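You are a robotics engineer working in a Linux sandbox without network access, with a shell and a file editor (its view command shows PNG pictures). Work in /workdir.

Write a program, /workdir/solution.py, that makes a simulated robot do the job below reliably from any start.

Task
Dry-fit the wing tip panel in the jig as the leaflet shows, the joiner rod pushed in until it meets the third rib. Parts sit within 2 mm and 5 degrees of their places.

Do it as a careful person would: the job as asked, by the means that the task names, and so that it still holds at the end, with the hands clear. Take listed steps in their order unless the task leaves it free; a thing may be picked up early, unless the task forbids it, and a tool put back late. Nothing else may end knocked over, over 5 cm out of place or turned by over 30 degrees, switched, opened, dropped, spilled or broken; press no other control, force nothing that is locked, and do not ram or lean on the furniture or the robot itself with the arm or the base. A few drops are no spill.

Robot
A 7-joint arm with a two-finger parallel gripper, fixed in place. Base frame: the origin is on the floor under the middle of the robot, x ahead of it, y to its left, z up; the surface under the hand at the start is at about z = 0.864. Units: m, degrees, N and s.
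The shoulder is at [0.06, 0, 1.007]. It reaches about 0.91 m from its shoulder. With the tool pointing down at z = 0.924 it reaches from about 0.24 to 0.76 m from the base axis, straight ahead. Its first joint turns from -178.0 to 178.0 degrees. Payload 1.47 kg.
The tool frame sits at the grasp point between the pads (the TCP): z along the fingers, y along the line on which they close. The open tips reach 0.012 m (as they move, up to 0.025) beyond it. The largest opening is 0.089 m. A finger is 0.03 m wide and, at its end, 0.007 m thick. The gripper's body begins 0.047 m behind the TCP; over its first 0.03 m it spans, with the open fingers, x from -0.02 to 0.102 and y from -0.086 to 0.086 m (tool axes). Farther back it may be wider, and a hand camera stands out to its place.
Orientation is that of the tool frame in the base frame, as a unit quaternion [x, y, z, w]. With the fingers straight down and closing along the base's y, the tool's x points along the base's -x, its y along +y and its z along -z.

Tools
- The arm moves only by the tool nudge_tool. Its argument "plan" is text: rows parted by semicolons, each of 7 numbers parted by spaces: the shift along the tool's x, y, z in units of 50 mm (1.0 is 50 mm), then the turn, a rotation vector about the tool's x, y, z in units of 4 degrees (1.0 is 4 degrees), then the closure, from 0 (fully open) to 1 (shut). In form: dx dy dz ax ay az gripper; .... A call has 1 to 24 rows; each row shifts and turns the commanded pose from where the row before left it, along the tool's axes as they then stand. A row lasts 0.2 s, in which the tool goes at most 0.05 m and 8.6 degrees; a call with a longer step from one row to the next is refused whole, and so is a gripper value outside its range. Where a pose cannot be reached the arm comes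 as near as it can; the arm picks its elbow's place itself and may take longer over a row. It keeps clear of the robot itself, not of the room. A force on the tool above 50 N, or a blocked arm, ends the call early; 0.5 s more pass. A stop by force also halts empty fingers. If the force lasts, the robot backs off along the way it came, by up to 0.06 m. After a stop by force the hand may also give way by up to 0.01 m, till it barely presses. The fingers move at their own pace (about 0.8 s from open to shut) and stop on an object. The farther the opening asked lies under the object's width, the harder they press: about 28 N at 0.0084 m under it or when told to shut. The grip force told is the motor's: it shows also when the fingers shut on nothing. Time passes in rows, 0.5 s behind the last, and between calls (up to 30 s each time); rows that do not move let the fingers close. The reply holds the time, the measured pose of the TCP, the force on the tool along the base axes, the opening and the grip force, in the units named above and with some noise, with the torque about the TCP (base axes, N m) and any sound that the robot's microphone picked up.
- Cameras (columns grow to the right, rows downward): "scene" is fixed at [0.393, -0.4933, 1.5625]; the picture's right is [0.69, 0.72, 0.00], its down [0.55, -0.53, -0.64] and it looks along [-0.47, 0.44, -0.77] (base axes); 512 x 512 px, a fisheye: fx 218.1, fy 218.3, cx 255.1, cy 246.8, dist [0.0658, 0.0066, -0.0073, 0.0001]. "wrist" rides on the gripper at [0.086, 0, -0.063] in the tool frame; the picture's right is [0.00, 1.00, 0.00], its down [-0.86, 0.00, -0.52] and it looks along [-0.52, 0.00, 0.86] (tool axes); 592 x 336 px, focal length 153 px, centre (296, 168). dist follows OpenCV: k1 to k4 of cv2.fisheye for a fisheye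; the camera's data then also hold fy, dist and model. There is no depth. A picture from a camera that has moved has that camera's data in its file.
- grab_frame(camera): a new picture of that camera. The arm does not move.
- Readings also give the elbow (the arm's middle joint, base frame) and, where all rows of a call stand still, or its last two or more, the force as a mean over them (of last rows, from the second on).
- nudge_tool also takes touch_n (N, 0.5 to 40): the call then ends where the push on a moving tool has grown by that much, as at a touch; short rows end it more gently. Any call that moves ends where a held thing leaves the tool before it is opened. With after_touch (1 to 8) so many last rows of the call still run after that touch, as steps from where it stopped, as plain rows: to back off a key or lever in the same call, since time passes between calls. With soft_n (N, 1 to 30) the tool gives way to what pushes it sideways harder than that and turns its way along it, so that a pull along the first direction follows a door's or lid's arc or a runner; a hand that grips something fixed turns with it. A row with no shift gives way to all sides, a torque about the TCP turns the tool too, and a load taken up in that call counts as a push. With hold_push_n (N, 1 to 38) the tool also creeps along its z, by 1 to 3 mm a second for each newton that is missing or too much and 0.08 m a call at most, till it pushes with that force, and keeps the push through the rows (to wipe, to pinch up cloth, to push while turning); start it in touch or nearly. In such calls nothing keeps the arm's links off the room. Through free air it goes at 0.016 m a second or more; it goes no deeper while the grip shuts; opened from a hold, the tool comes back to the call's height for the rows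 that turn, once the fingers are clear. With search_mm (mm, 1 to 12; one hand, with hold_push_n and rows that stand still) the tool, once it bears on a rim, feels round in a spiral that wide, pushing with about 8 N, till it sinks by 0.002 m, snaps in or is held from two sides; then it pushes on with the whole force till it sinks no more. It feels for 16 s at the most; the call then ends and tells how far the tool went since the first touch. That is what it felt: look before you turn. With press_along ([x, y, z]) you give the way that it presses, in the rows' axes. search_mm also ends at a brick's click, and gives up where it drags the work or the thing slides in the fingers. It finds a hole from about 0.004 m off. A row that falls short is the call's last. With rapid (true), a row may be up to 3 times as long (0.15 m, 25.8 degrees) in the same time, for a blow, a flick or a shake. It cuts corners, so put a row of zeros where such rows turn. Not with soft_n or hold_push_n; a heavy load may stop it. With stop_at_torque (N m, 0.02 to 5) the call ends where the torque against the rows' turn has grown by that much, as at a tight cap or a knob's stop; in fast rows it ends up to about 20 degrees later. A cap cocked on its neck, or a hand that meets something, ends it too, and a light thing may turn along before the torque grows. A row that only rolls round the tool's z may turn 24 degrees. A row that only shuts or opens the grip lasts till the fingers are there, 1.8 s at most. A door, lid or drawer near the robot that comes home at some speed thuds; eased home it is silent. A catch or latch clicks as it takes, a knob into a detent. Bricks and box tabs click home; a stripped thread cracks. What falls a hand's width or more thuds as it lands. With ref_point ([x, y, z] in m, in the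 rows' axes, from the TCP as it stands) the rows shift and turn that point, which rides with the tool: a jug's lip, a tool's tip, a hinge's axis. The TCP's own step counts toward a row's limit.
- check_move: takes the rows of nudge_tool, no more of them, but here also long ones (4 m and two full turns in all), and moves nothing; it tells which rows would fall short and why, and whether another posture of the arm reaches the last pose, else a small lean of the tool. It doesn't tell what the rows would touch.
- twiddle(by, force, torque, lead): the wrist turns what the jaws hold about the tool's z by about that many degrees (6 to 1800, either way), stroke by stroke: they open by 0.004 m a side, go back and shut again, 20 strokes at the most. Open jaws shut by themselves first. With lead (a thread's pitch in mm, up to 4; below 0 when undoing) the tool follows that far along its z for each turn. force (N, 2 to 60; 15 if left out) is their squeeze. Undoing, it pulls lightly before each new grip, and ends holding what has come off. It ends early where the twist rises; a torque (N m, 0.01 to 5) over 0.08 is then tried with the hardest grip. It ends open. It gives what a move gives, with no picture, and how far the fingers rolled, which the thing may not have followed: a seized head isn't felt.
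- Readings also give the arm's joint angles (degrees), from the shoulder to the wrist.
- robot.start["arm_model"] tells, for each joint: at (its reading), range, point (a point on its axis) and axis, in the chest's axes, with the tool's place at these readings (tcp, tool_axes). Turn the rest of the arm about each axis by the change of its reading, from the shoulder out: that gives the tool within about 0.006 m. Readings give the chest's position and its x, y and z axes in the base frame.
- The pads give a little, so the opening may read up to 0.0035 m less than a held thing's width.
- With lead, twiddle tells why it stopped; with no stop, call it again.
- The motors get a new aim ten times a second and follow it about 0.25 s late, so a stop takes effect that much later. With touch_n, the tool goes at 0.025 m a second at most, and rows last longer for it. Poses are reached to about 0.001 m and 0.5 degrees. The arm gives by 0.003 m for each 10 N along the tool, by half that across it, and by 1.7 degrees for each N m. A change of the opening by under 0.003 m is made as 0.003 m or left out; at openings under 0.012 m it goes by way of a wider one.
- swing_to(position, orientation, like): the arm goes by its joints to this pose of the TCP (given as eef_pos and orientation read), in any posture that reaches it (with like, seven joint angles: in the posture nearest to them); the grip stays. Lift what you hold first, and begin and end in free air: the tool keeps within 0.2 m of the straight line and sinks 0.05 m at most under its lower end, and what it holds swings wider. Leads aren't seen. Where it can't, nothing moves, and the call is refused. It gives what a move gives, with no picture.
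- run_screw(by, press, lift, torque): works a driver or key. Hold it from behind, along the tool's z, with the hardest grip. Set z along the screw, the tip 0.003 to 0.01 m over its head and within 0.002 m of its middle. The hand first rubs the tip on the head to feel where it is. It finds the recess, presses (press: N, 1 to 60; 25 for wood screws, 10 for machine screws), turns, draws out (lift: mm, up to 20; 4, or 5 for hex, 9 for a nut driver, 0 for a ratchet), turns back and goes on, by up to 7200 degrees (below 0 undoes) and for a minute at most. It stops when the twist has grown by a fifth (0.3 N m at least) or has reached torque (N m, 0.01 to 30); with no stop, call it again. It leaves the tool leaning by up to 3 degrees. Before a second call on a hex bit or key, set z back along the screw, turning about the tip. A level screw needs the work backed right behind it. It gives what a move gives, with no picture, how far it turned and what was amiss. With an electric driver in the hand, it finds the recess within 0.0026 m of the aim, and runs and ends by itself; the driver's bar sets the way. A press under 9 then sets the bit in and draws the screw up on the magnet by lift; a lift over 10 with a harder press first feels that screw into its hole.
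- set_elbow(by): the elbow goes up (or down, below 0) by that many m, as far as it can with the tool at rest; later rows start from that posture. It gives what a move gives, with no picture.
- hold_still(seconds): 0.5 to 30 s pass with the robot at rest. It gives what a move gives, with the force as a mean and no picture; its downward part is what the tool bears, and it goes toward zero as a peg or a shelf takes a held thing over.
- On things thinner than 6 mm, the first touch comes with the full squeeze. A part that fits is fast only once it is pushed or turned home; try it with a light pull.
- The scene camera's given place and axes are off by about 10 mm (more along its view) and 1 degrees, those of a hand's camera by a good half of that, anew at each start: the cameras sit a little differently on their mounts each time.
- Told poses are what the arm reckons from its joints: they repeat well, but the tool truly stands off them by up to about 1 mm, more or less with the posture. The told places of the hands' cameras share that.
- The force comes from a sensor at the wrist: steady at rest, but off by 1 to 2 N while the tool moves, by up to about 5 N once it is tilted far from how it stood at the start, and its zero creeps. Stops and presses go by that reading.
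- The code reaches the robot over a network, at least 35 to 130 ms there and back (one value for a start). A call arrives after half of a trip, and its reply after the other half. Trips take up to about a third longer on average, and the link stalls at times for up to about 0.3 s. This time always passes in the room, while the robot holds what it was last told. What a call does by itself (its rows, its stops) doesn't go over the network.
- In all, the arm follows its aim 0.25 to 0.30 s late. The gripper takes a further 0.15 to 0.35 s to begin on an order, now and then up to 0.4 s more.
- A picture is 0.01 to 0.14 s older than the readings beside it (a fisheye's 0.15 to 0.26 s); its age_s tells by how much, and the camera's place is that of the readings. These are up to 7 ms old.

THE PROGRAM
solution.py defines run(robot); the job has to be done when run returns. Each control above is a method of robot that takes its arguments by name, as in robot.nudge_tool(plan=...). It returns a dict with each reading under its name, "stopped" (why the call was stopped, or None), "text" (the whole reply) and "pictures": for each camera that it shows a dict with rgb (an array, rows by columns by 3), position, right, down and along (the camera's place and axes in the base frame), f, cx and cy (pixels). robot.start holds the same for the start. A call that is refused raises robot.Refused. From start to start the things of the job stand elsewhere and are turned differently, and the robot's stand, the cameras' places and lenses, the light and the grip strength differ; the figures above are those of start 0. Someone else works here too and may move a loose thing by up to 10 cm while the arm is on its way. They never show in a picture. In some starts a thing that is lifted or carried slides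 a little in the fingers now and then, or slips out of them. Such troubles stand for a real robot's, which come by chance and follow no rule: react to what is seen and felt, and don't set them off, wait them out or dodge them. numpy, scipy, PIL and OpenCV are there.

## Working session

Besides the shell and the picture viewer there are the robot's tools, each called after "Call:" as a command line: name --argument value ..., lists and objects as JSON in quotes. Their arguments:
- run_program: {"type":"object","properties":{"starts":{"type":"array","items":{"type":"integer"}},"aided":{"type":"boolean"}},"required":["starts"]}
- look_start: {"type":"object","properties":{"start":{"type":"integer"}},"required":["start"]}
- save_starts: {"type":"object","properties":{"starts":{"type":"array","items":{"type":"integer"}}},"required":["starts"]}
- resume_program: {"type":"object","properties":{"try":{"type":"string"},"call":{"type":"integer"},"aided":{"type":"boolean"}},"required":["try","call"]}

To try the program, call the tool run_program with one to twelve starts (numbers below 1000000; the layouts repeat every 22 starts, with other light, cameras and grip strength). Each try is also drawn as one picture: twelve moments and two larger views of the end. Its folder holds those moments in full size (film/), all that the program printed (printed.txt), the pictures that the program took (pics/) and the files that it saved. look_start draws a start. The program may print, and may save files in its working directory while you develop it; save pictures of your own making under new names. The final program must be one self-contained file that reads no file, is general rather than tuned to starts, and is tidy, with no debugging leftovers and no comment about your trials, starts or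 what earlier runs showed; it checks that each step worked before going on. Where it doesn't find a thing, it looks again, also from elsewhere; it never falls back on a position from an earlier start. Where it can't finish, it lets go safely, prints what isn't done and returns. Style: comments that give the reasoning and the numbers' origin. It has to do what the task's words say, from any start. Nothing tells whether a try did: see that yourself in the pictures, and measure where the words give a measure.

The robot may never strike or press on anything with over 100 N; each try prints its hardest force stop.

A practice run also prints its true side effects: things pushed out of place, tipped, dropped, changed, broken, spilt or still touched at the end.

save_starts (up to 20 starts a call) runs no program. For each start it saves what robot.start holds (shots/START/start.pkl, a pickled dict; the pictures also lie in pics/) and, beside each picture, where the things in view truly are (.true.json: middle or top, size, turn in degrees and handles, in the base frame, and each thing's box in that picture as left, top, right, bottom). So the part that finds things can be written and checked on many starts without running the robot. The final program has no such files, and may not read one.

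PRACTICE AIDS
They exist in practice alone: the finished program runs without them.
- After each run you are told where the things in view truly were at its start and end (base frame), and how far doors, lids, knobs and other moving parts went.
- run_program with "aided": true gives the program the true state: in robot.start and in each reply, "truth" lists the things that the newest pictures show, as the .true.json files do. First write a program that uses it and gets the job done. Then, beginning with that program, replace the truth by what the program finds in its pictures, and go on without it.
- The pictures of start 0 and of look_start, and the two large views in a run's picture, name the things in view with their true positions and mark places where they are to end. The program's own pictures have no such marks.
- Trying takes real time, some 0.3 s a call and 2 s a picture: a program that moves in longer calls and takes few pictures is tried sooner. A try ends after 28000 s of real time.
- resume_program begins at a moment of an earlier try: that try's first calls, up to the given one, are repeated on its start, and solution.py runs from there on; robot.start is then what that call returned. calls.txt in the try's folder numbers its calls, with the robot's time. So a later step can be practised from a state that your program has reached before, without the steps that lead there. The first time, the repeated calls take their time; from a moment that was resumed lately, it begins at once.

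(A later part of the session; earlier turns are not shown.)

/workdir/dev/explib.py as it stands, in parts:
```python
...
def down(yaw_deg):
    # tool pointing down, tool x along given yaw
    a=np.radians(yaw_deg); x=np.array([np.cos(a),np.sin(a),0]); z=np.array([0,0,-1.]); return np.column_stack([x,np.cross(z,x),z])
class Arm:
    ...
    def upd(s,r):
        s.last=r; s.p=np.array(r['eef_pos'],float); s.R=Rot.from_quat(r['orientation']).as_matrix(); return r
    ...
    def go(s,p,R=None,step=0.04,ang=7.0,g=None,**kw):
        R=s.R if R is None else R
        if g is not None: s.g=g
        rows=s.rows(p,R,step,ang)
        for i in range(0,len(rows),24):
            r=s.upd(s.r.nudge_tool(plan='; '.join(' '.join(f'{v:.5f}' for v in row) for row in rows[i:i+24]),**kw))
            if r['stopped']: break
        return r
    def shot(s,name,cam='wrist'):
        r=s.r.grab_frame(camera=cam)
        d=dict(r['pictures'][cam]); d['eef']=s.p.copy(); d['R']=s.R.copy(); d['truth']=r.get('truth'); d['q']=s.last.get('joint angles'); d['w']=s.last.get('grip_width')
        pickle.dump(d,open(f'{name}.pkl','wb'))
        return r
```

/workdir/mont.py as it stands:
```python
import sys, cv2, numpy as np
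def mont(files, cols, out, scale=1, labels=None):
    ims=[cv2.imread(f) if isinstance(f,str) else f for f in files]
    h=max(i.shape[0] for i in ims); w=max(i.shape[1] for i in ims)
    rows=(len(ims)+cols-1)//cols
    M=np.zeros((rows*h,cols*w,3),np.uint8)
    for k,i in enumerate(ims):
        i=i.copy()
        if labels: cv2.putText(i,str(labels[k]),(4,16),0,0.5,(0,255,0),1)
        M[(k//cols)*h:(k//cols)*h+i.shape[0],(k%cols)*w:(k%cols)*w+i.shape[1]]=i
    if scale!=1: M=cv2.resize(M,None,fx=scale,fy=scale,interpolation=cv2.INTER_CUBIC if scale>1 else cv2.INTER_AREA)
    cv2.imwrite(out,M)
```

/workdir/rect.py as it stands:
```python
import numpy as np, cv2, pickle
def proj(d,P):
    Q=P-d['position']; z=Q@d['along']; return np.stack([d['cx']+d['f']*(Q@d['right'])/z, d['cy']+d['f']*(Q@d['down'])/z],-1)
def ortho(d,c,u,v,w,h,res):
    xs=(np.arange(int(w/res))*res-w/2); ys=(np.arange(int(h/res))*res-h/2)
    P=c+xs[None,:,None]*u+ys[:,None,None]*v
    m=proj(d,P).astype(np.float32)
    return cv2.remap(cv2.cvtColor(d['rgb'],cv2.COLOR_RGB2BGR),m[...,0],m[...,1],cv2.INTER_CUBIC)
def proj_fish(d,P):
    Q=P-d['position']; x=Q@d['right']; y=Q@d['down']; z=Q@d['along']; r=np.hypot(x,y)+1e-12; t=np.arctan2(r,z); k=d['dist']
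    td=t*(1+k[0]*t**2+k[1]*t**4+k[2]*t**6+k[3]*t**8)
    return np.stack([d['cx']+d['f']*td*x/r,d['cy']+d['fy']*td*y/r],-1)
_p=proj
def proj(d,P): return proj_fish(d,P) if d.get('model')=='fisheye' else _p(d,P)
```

View /workdir/v/a.png

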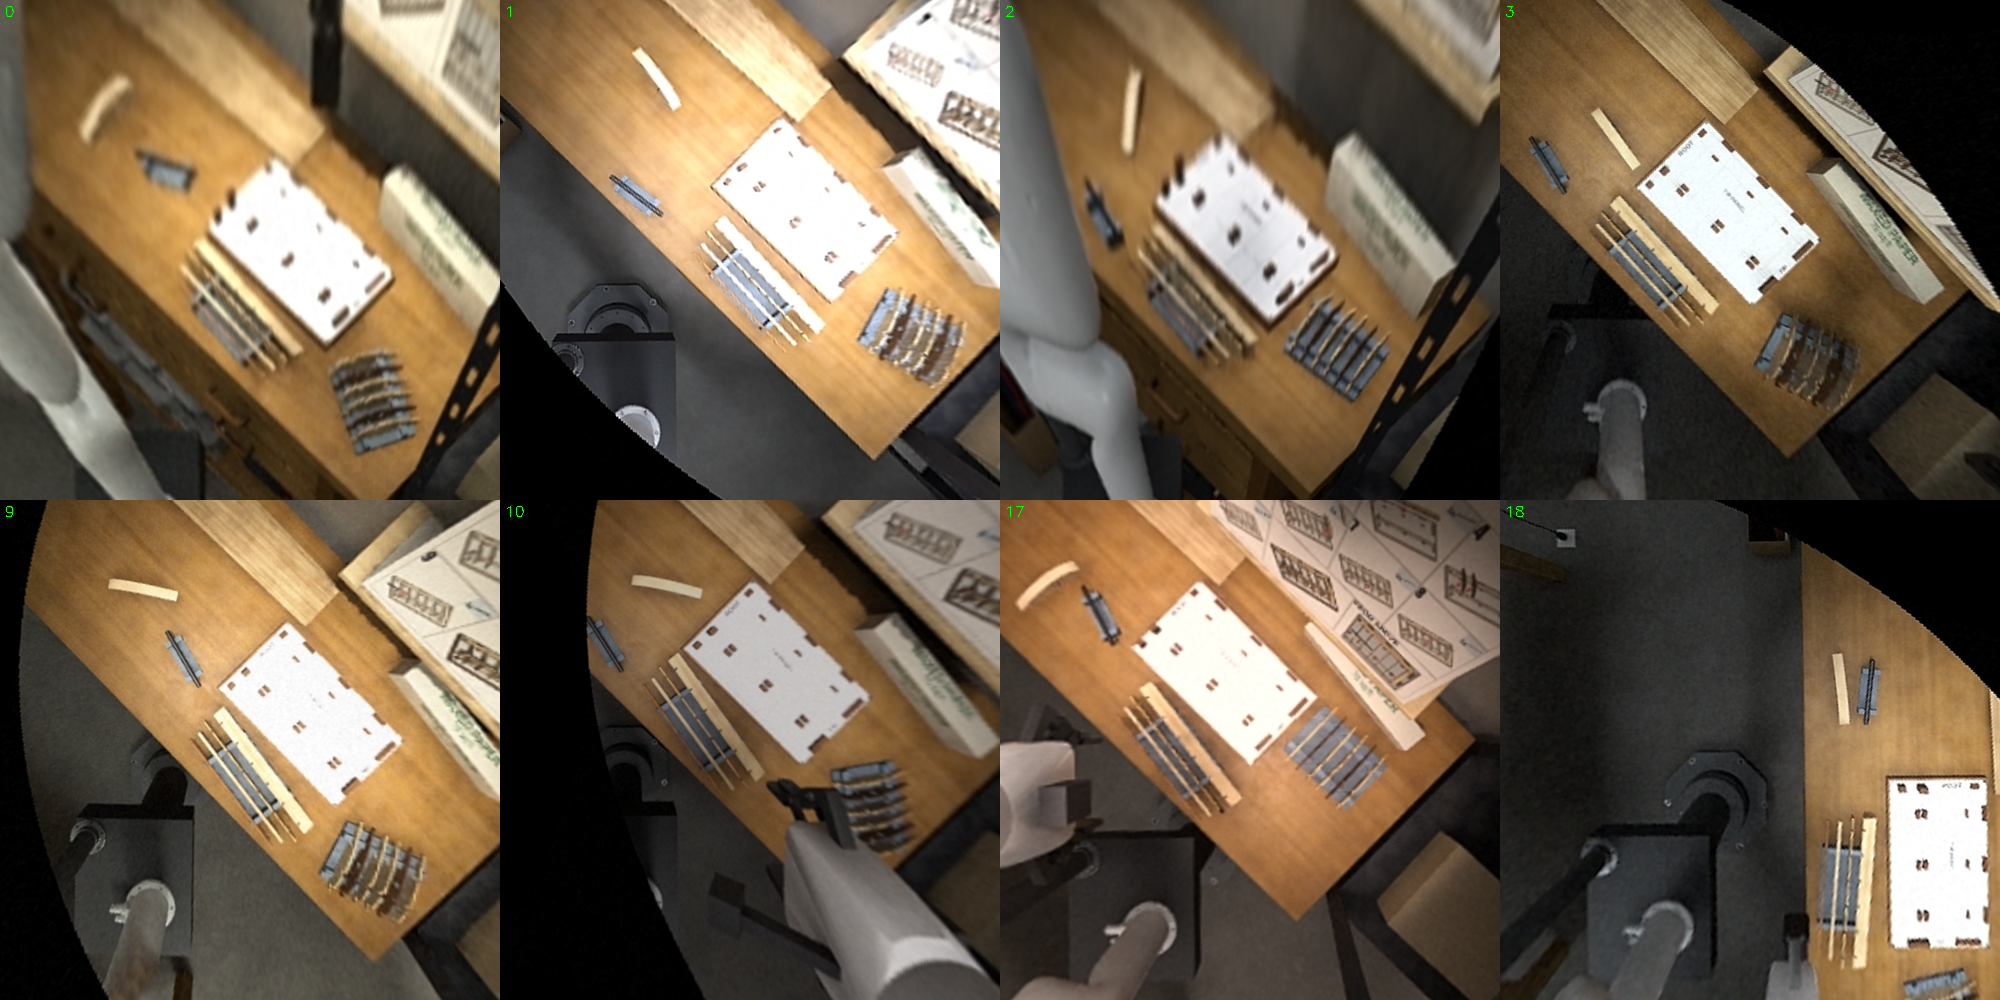

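```bash
cd /workdir; cat >> dev/explib.py <<'E'
def wrap(a): return (a+180)%360-180
def pose(yaw,lean=0,roll=0):
    # lean>0 lowers the camera side
    return down(yaw)@Rot.from_euler('y',-lean,degrees=True).as_matrix()@Rot.from_euler('x',roll,degrees=True).as_matrix()
def yaw_of(R): return np.degrees(np.arctan2(R[1,1],R[0,1]))+90
def travel(a,p,yaw,lean=0,roll=0,safe=None,g=None):
    p=np.array(p,float)
    az=lambda q:np.degrees(np.arctan2(q[1],q[0]-0.06))
    q7=a.last['joint angles'][6]
    r0=wrap(yaw_of(a.R)-az(a.p))
    if abs(r0)>120 and r0*q7>0: r0-=360*np.sign(r0)
    r1=wrap(yaw-az(p))
    dy=(r1+az(p))-(r0+az(a.p))
    if safe is not None and a.p[2]<safe-0.002: a.go([a.p[0],a.p[1],safe])
    top=p.copy()
    if safe is not None: top[2]=max(safe,p[2])
    if abs(dy)>150: a.go((a.p+top)/2,pose(yaw_of(a.R)+dy/2))
    r=a.go(top,pose(yaw,lean,roll),g=g)
    if top[2]!=p[2]: r=a.go(p,pose(yaw,lean,roll))
    return r
def still(a,n=2):
    return a.upd(a.r.nudge_tool(plan='; '.join([f'0 0 0 0 0 0 {a.g}']*n)))
E
cat dev/explib.py > solution.py; cat >> solution.py <<'E'
def run(robot):
    a=Arm(robot)
    r=a.upd(robot.swing_to(position=[0.25,0.4,1.15],orientation=list(Rot.from_matrix(down(45)).as_quat()),like=[60,-10,0,70,0,80,15])); print(r['text'])
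    def fr(c,yaw):
        u=np.array([np.cos(np.radians(yaw)),np.sin(np.radians(yaw)),0]); v=np.array([-u[1],u[0],0]); return lambda x,y,z:np.array([c[0],c[1],z])+u*x+v*y
    k=[0]
    def S(tag,p,yaw,lean=0,roll=0,safe=0.96):
        r=travel(a,p,yaw,lean,roll,safe); still(a)
        print(tag,k[0],np.round(a.p-p,4),r['stopped'],a.last['joint angles']); a.shot(f'{tag}_{k[0]:02d}'); k[0]+=1
    J=fr([0.254,0.526],-47)
    S('jig',J(0,-0.03,1.08),43); S('jig',J(0,-0.03,1.0),43)
    for x in (-0.13,-0.045,0.045,0.13):
        S('jig',J(x,-0.02,0.93),43); S('jig',J(x,-0.10,0.93),43)
    for yaw,sg in ((-47,1),(133,-1)):
        S('jig',J(-0.04*sg,0,1.03),yaw)
        for x in (0.09,0,-0.09,-0.17):
            S('jig',J(x*sg,0.0,0.93),yaw)
        S('jig',J(0,0,0.98),yaw,-20); S('jig',J(0.0,0,0.98),yaw,20)
        S('jig',J(0.12*sg,-0.04,0.925),yaw,25);S('jig',J(-0.05*sg,-0.04,0.925),yaw,25)
    S('jig',J(0,0,0.98),88,0,15); S('jig',J(0,0,0.98),-2,0,-15)
    T=fr([0.114,0.416],-47)
    for x in (-0.13,0,0.13): S('stick',T(x,-0.04,0.925),43); S('stick',T(x,0.0,0.925),43,25)
    for yaw,sg in ((-47,1),(133,-1)):
        S('stick',T(0.09*sg,0,0.925),yaw); S('stick',T(0.14*sg,0.0,0.925),yaw,25); S('stick',T(0.02*sg,0.0,0.925),yaw,25)
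    H=fr([0.44,0.222],-27)
    S('rib',H(0,-0.03,1.0),63); S('rib',H(0,-0.02,0.93),63); S('rib',H(0,0.04,0.93),63,25)
    S('rib',H(0,0,0.93),-27); S('rib',H(0.06,0,0.93),-27,25); S('rib',H(0.0,0,0.93),-27,25)
    S('rib',H(0,0,0.93),153); S('rib',H(-0.07,0,0.93),153,25); S('rib',H(-0.0,0,0.93),153,25)
    B=fr([0.039,0.669],-143)
    S('blk',B(0,0,0.92),37,0,0,1.0); S('blk',B(-0.01,0,0.915),37,25); S('blk',B(0,0,0.92),127); S('blk',B(0,0,0.92),217);S('blk',B(0.01,0,0.915),217,25); S('blk',B(0,0,0.92),-53)
    D=fr([-0.094,0.614],-58)
    S('rod',D(0,0,0.92),32); S('rod',D(0,0,0.92),32,25); S('rod',D(-0.02,0,0.92),122);S('rod',D(-0.05,0,0.92),122,25)
    a.go(a.p+[0,0,0.1])
E
```

```text
(no output)
```

Call:
run_program --starts '[3]'

```text
start 3: the program ran to its end; ended at 312 s after 286 calls; force stops 1, the hardest at 50 N; side effects: none; picture: runs/006_start3/film.png
truly, at the start (base frame, m): slotted main spar middle [0.116, 0.417, 0.884], turned -47.0 degrees; notched trailing edge middle [0.14, 0.44, 0.886], turned -47.0 degrees; bored root rib middle [0.479, 0.205, 0.886], turned -27.0 degrees; bored root rib middle [0.404, 0.243, 0.886], turned -27.0 degrees; outer rib middle [0.379, 0.256, 0.886], turned -27.0 degrees; outer rib middle [0.429, 0.231, 0.886], turned -27.0 degrees; outer rib middle [0.454, 0.218, 0.886], turned -27.0 degrees; outer rib middle [0.504, 0.193, 0.886], turned -27.0 degrees; slotted tip block middle [0.039, 0.669, 0.877], turned -143.0 degrees; leading edge dowel middle [0.081, 0.384, 0.883], turned -47.0 degrees; square top spar middle [0.098, 0.4, 0.883], turned -47.0 degrees; carbon joiner rod middle [-0.094, 0.614, 0.884], turned -58.0 degrees; rib holder middle [0.44, 0.222, 0.872], turned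 -27.0 degrees; wing panel leaflet middle [0.476, 0.646, 1.179], turned -45.0 degrees; waxed paper carton middle [0.544, 0.502, 0.889], turned -51.0 degrees; stick rest middle [0.114, 0.416, 0.873], turned -47.0 degrees
truly, at the end (base frame, m): slotted main spar middle [0.116, 0.417, 0.884], turned -47.0 degrees; notched trailing edge middle [0.14, 0.44, 0.886], turned -47.0 degrees; bored root rib middle [0.479, 0.205, 0.886], turned -27.0 degrees; bored root rib middle [0.404, 0.243, 0.886], turned -27.0 degrees; outer rib middle [0.379, 0.256, 0.886], turned -27.0 degrees; outer rib middle [0.429, 0.231, 0.886], turned -27.0 degrees; outer rib middle [0.454, 0.218, 0.886], turned -27.0 degrees; outer rib middle [0.504, 0.193, 0.886], turned -27.0 degrees; slotted tip block middle [0.039, 0.669, 0.877], turned -143.0 degrees; leading edge dowel middle [0.081, 0.384, 0.883], turned -47.0 degrees; square top spar middle [0.098, 0.4, 0.883], turned -47.0 degrees; carbon joiner rod middle [-0.094, 0.614, 0.884], turned -58.0 degrees; joiner rest middle [-0.093, 0.614, 0.873], turned -58.0 degrees; stick rest middle [0.114, 0.416, 0.873], turned -47.0 degrees; balsa sheet middle [0.068, 0.945, 0.872], turned -43.0 degrees; balsa sheet middle [0.065, 0.964, 0.869], turned -44.0 degrees
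91.4, 12.7, 82.3, 41.3]
stick 32 [ 0.0011 -0.0001  0.0006] None [73.2, -12.6, 12.7, 137.1, 3.0, 55.5, 41.0]
stick 33 [-0.0003 -0.0003 -0.0001] None [68.5, 9.5, 7.4, 111.7, 12.1, 80.3, 28.8]
stick 34 [0.0004 0.0001 0.0005] None [66.5, -28.1, 2.2, 150.4, 1.2, 57.8, 24.8]
stick 35 [-0.0003 -0.0001  0.0001] None [64.2, -0.5, -2.9, 123.4, 7.3, 81.1, 15.6]
stick 36 [0.     0.0001 0.0004] None [58.6, -16.8, 12.4, 141.0, 4.7, 55.7, 114.8]
stick 37 [ 0.0001 -0.0007 -0.0004] None [61.1, -24.2, -9.6, 150.7, 26.8, 52.3, 83.1]
stick 38 [ 0.0002 -0.0009  0.0009] None [69.3, -16.5, 2.5, 145.7, 33.4, 43.1, 95.7]
stick 39 [-0.0003 -0.0004 -0.0002] None [75.7, 4.8, 15.6, 118.6, -1.5, 56.6, -41.1]
stick 40 [-0.0006 -0.0008  0.0003] None [87.4, 30.1, 17.9, 83.4, -20.6, 90.6, -24.8]
stick 41 [0.0001 0.001  0.0007] None [77.1, 10.6, 17.1, 110.7, -18.7, 79.7, -31.9]
rib 42 [-0.0005 -0.0002  0.0002] None [47.4, -12.3, -17.8, 123.8, -4.0, 67.9, -31.7]
rib 43 [-0.0003  0.      0.0001] None [47.0, -6.8, -17.6, 130.6, -2.7, 55.7, -31.9]
rib 44 [-0.0007  0.0001  0.0005] None [51.4, 21.7, -15.8, 94.6, -5.4, 86.9, -26.0]
rib 45 [ 0.0006 -0.0005  0.0003] None [50.2, -3.3, -19.8, 126.7, -1.4, 56.5, 58.1]
rib 46 [-0.0165  0.0122  0.0298] stopped in row 2: the arm was blocked; the commanded pose is now the measured one [43.9, 9.7, -25.4, 106.4, 16.8, 78.0, 38.9]
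rib 47 [-0.0006  0.0006 -0.0001] None [43.4, 10.0, -23.8, 111.5, 22.1, 78.3, 38.4]
rib 48 [-0.0001 -0.0003  0.0002] None [47.1, -3.3, -16.6, 126.9, -1.0, 56.4, -121.7]
rib 49 [-0.0007  0.0003 -0.0006] None [54.2, -12.9, -4.4, 140.3, -33.0, 51.8, -82.5]
rib 50 [-0.0003  0.0001 -0.0005] None [49.1, -9.1, -9.8, 137.4, -34.6, 46.5, -90.5]
blk 51 [0.0001 0.     0.0009] None [86.8, 44.7, 8.7, 60.3, -6.0, 75.5, 57.7]
blk 52 [-0.0047 -0.0061  0.0437] None [86.4, 60.2, 9.9, 25.9, -1.3, 99.4, 54.7]
blk 53 [ 0.     -0.0006 -0.0011] None [80.6, 46.0, 19.9, 60.1, -14.3, 76.3, -28.6]
blk 54 [ 0.0004 -0.0005 -0.0007] None [73.4, 48.7, 34.0, 59.7, -25.3, 78.3, -114.0]
blk 55 [-0.0015 -0.0001 -0.0001] None [78.3, 35.2, 27.6, 85.1, -45.1, 59.0, -94.6]
blk 56 [0.0004 0.0003 0.0005] None [94.7, 44.3, -5.0, 60.8, 3.4, 74.9, 143.1]
rod 57 [ 0.0003 -0.0004  0.0004] None [97.5, 34.9, 9.3, 76.5, -5.6, 69.1, 75.1]
rod 58 [-0.0004 -0.0001  0.    ] None [86.9, 46.5, 16.1, 59.9, 11.3, 84.8, 64.9]
rod 59 [-0.0001 -0.0001  0.0004] None [89.7, 41.5, 23.8, 68.5, -16.2, 73.2, -9.0]
rod 60 [ 0.0117 -0.0179  0.0398] None [101.8, 60.7, 17.2, 24.7, -16.7, 102.6, -13.4]
```

```bash
cd /workdir; cat >> rect.py <<'E'
import glob
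def load(run,k):
    f=glob.glob(f'runs/{run}*/*_{k:02d}.pkl')[0]; return pickle.load(open(f,'rb'))
def bgr(d,gamma=1): 
    i=cv2.cvtColor(d['rgb'],cv2.COLOR_RGB2BGR)
    return (255*(i/255.)**gamma).astype(np.uint8)
E
python3 -c "
from mont import *
from rect import *
ks=[0,1,2,3,8,9,11,14,17,20,21,26]
mont([bgr(load('006',k)) for k in ks],3,'v/a.png',labels=ks)
"
```

```text
(no output)
```

View /workdir/v/a.png

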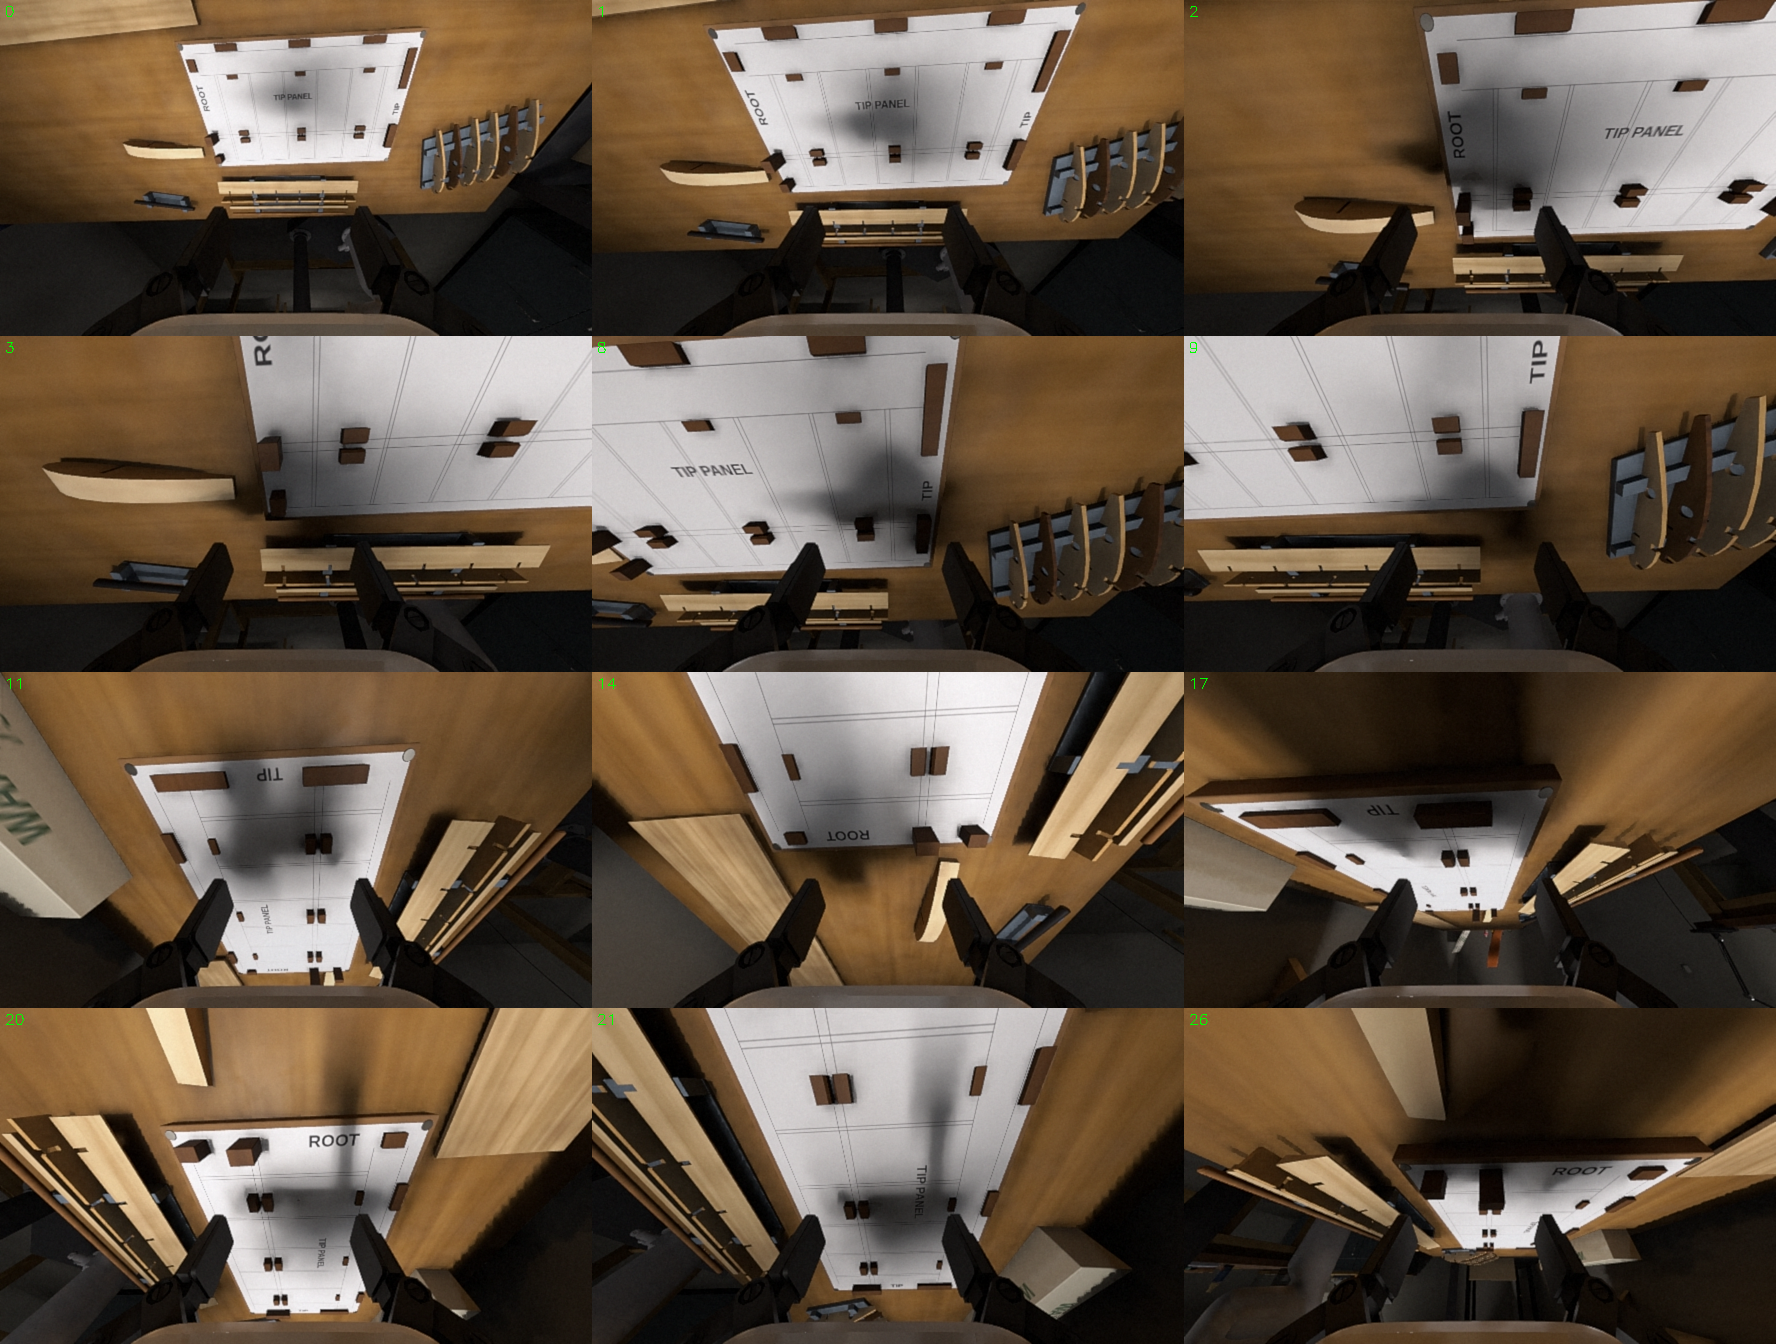

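```bash
cd /workdir; python3 -c "
from mont import *
from rect import *
ks=[30,31,36,37,39,41]
mont([bgr(load('006',k),0.7)[::-1,::-1][30:] for k in ks],2,'v/a.png',labels=ks,scale=1.65)
ks=[43,45,47,48,49,50]
mont([bgr(load('006',k),0.6)[::-1,::-1][30:] for k in ks],2,'v/b.png',labels=ks,scale=1.65)
"
```

```text
(no output)
```

View /workdir/v/a.png

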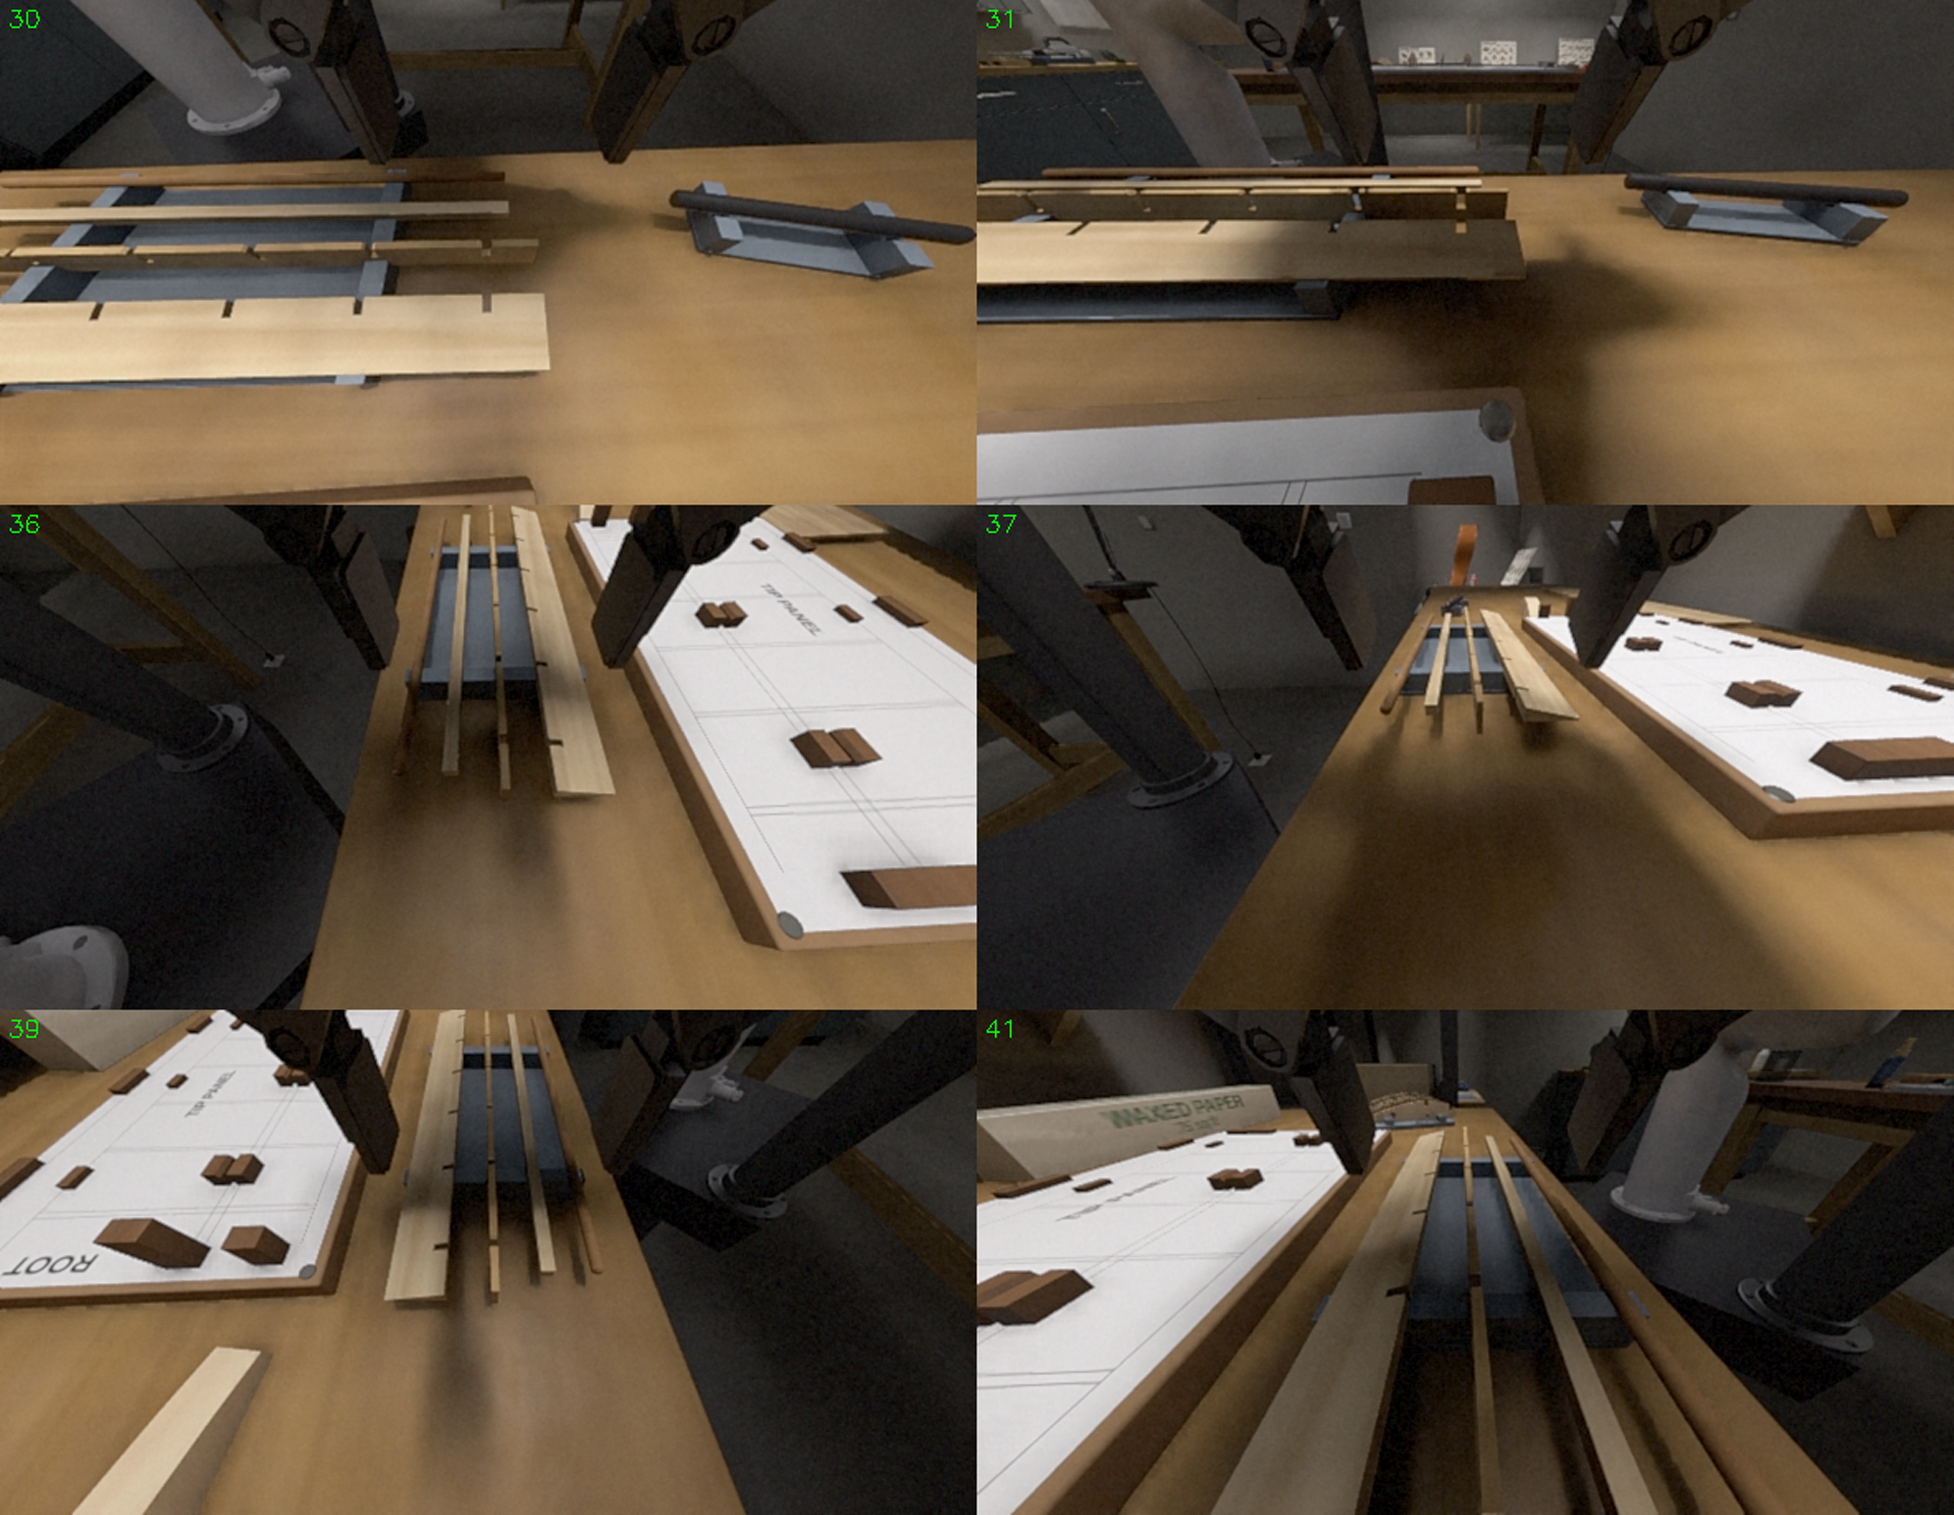

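View /workdir/v/b.png

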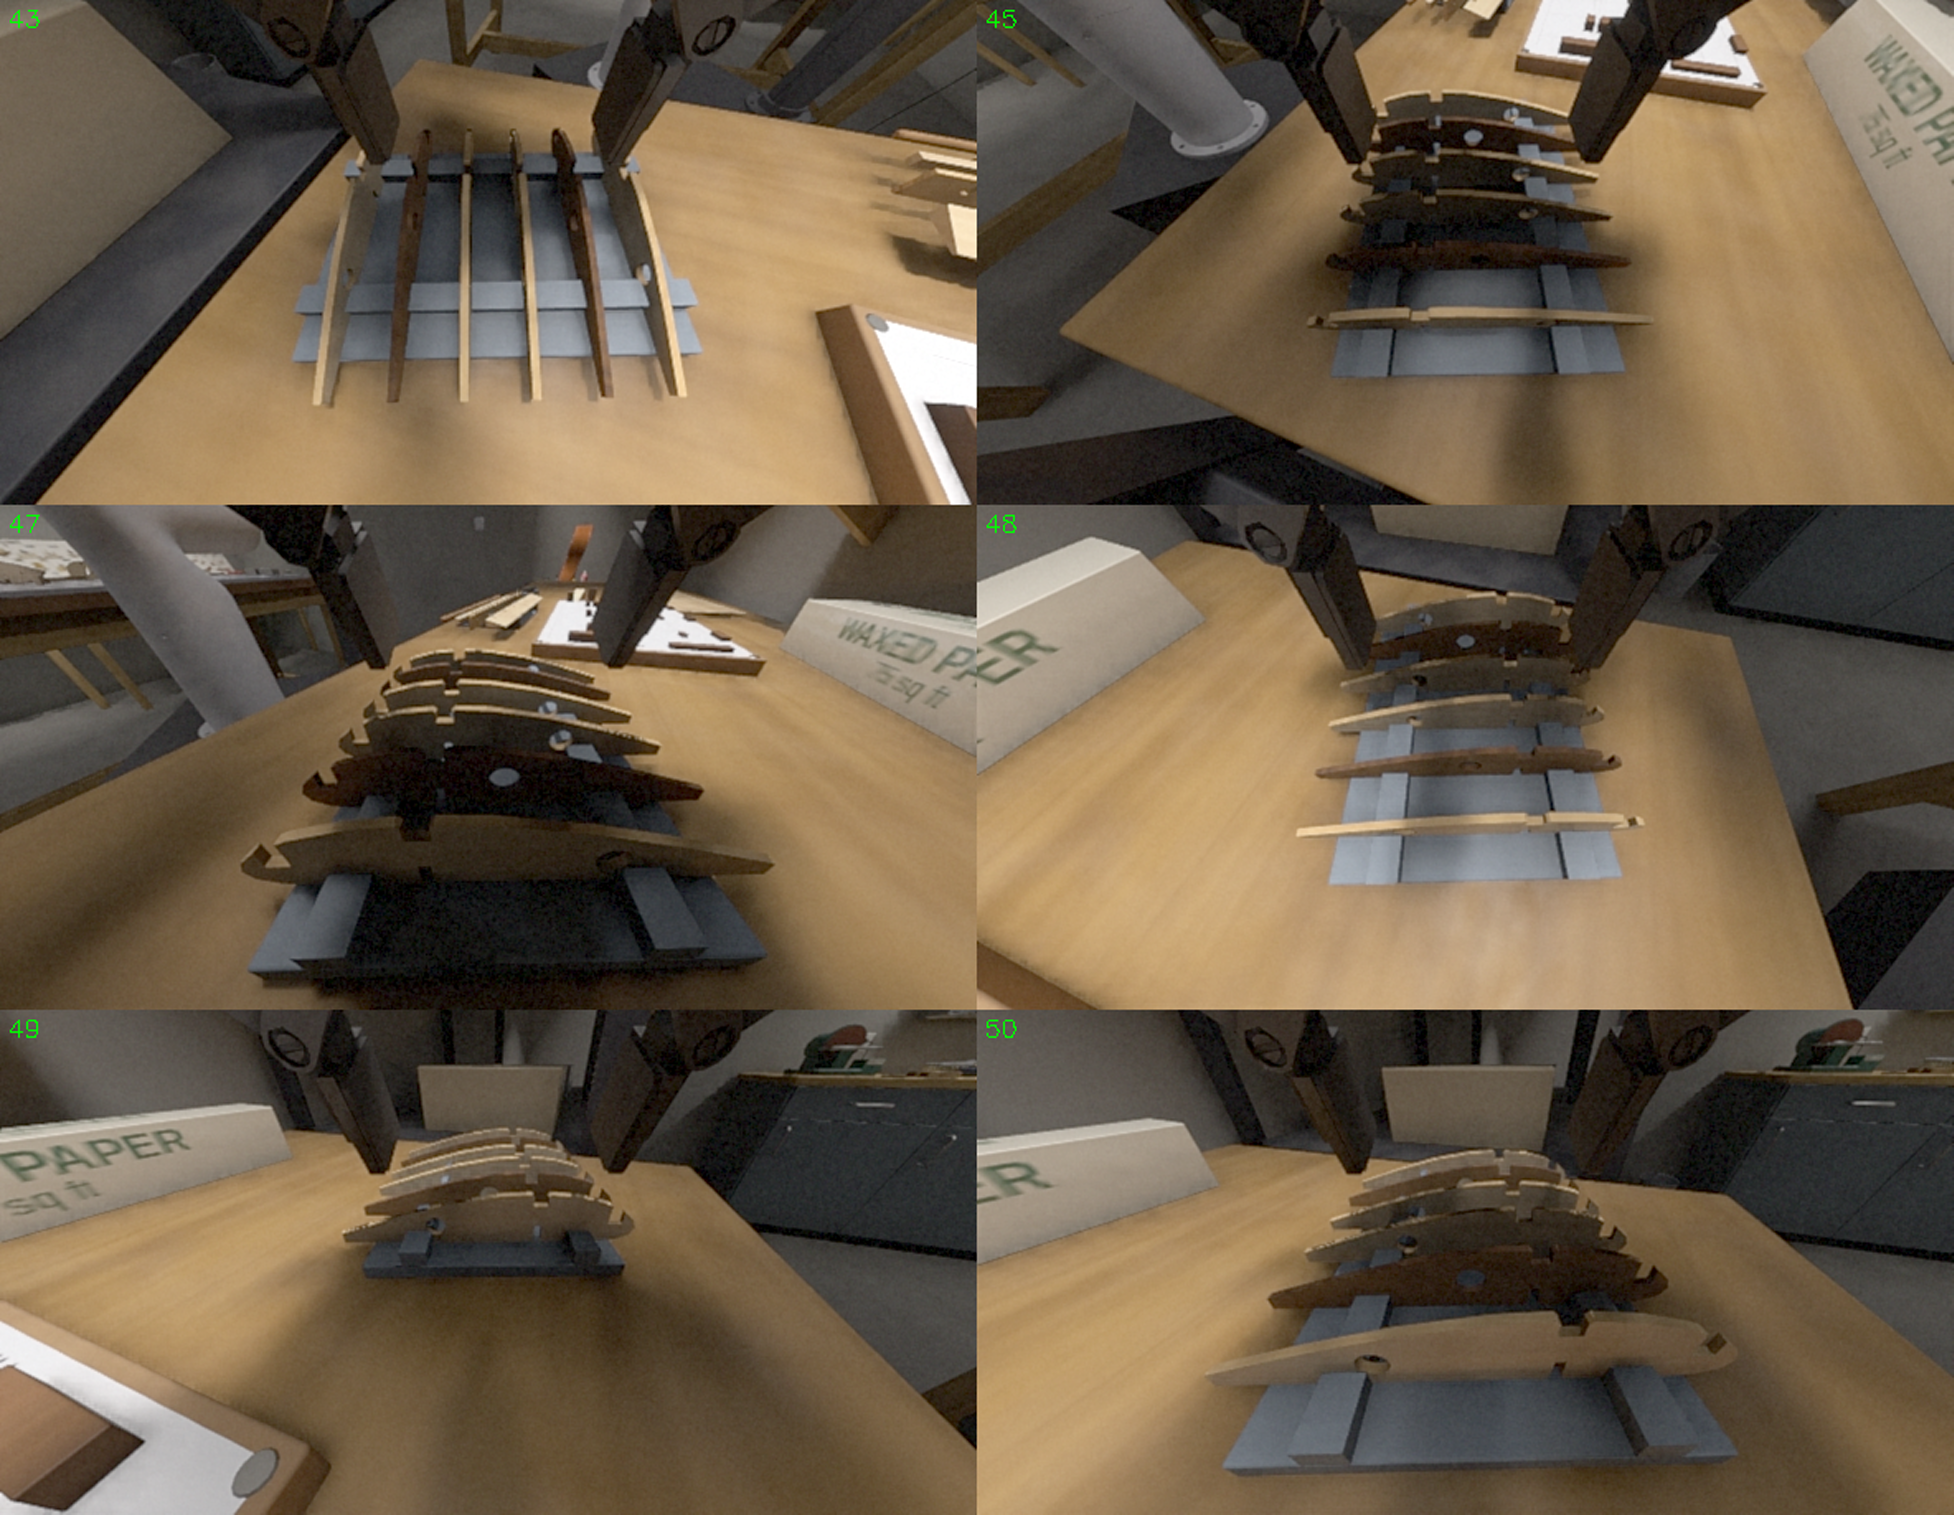

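```bash
cd /workdir; python3 -c "
from rect import *
from scipy.spatial.transform import Rotation as Rot
np.set_printoptions(precision=4,suppress=True)
M=[]
for k in range(0,61):
    d=load('006',k); C=np.column_stack([d['right'],d['down'],d['along']])
    M.append(np.r_[d['R'].T@(d['position']-d['eef']),(d['R'].T@C)[:,2],(d['R'].T@C)[:,0]])
M=np.array(M); print(M.mean(0),M.std(0))
for s in range(12):
    S=pickle.load(open(f'shots/{s}/start.pkl','rb')); d=S['pictures']['wrist']; R=Rot.from_quat(S['orientation']).as_matrix()
    C=np.column_stack([d['right'],d['down'],d['along']])
    print(s,R.T@(d['position']-S['eef_pos']),(R.T@C)[:,2],(R.T@C)[:,0], S['orientation'])
"
```

```text
[ 0.0859 -0.0001 -0.0624 -0.517   0.      0.856  -0.0001  1.     -0.0001] [0.0007 0.0009 0.0002 0.0007 0.0009 0.0005 0.0008 0.     0.0009]
0 [ 0.0852  0.001  -0.062 ] [-0.5171 -0.0016  0.856 ] [-0.0011  1.      0.0012] [-0.001, 1.0, 0.0, 0.0]
1 [ 0.0846  0.001  -0.0624] [-0.5168  0.0005  0.8561] [ 0.0003  1.     -0.0005] [0.001, 1.0, 0.001, 0.0]
2 [ 0.0848 -0.001  -0.0619] [-0.5186  0.0015  0.855 ] [ 0.0008  1.     -0.0013] [0.0, 1.0, 0.0, 0.0]
3 [ 0.087  -0.0009 -0.0625] [-0.5162 -0.0008  0.8564] [0.0002 1.     0.0011] [-0.001, 1.0, -0.001, 0.003]
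4 [ 0.0875 -0.0005 -0.0624] [-0.5171  0.001   0.8559] [ 0.0006  1.     -0.0009] [0.0, 1.0, 0.0, 0.0]
5 [ 0.0877  0.0001 -0.0623] [-0.5171 -0.0004  0.8559] [-0.0008  1.      0.    ] [0.0, 1.0, 0.002, 0.001]
6 [ 0.0849 -0.0008 -0.0619] [-0.5185 -0.0012  0.8551] [-0.0006  1.      0.0011] [0.0, 1.0, 0.001, 0.0]
7 [ 0.0872  0.001  -0.0622] [-0.517   0.0005  0.856 ] [0.0018 1.     0.0005] [0.001, 1.0, 0.0, 0.0]
8 [ 0.0847 -0.0005 -0.0619] [-0.5155  0.0005  0.8569] [-0.0007  1.     -0.001 ] [0.0, 1.0, -0.001, 0.0]
9 [ 0.0856  0.0014 -0.0622] [-0.5193 -0.0015  0.8547] [-0.001   1.      0.0012] [-0.001, 1.0, 0.002, -0.001]
10 [ 0.0853  0.0012 -0.0621] [-0.5169 -0.0012  0.8561] [0.001 1.    0.002] [0.0, 1.0, 0.0, 0.0]
11 [ 0.0849 -0.001  -0.0625] [-0.5177 -0.0005  0.8555] [-0.0013  1.     -0.0003] [-0.002, 1.0, -0.001, 0.0]
```

```bash
cd /workdir; python3 -c "
from rect import *
np.set_printoptions(precision=2,suppress=True)
A=[];b=[]
for k in range(0,61):
    d=load('006',k); A.append(np.c_[d['R'],np.eye(3)]); b.append(d['position']-d['eef'])
x=np.linalg.lstsq(np.vstack(A),np.hstack(b),rcond=None)[0]; print(x*1000)
r=(np.hstack(b)-np.vstack(A)@x).reshape(-1,3)*1000; print(r.std(0)); print(r[:20])
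"
```

```text
[ 86.19   0.01 -63.15  -0.87  -0.75  -0.74]
[0.15 0.15 0.17]
[[ 0.16 -0.21  0.13]
 [ 0.02  0.03  0.24]
 [-0.07 -0.01  0.16]
 [-0.11 -0.02 -0.23]
 [ 0.03 -0.05  0.08]
 [-0.01 -0.25  0.04]
 [ 0.08  0.04 -0.15]
 [ 0.17 -0.04 -0.05]
 [-0.   -0.12 -0.27]
 [ 0.06 -0.28 -0.02]
 [ 0.22  0.21 -0.11]
 [ 0.07  0.13 -0.12]
 [ 0.14 -0.26 -0.19]
 [-0.16 -0.09  0.15]
 [-0.05  0.03 -0.24]
 [-0.02  0.38 -0.15]
 [-0.32  0.29 -0.21]
 [-0.03 -0.15  0.15]
 [ 0.18  0.21  0.29]
 [ 0.15 -0.24 -0.15]]
```

```bash
cd /workdir; cat > dev/ba0.py <<'E'
import sys; sys.path.insert(0,'/workdir')
from rect import *
from scipy.spatial.transform import Rotation as Rot
from scipy.optimize import least_squares
np.set_printoptions(precision=4,suppress=True)
D=[load('006',k) for k in range(30)]
# features matched in rectified top views, then a planar bundle adjustment
c=np.array([0.254,0.526,0.878]); a=np.radians(-49); u=np.array([np.cos(a),np.sin(a),0]); v=np.array([-u[1],u[0],0])
res=0.0004; W,H=.40,.26
ims=[ortho(d,c,u,-v,W,H,res) for d in D]
from mont import *
mont([ims[k] for k in (1,4,6,10,19,15)],2,'v/a.png')
E
python3 dev/ba0.py
```

```text
(no output)
```

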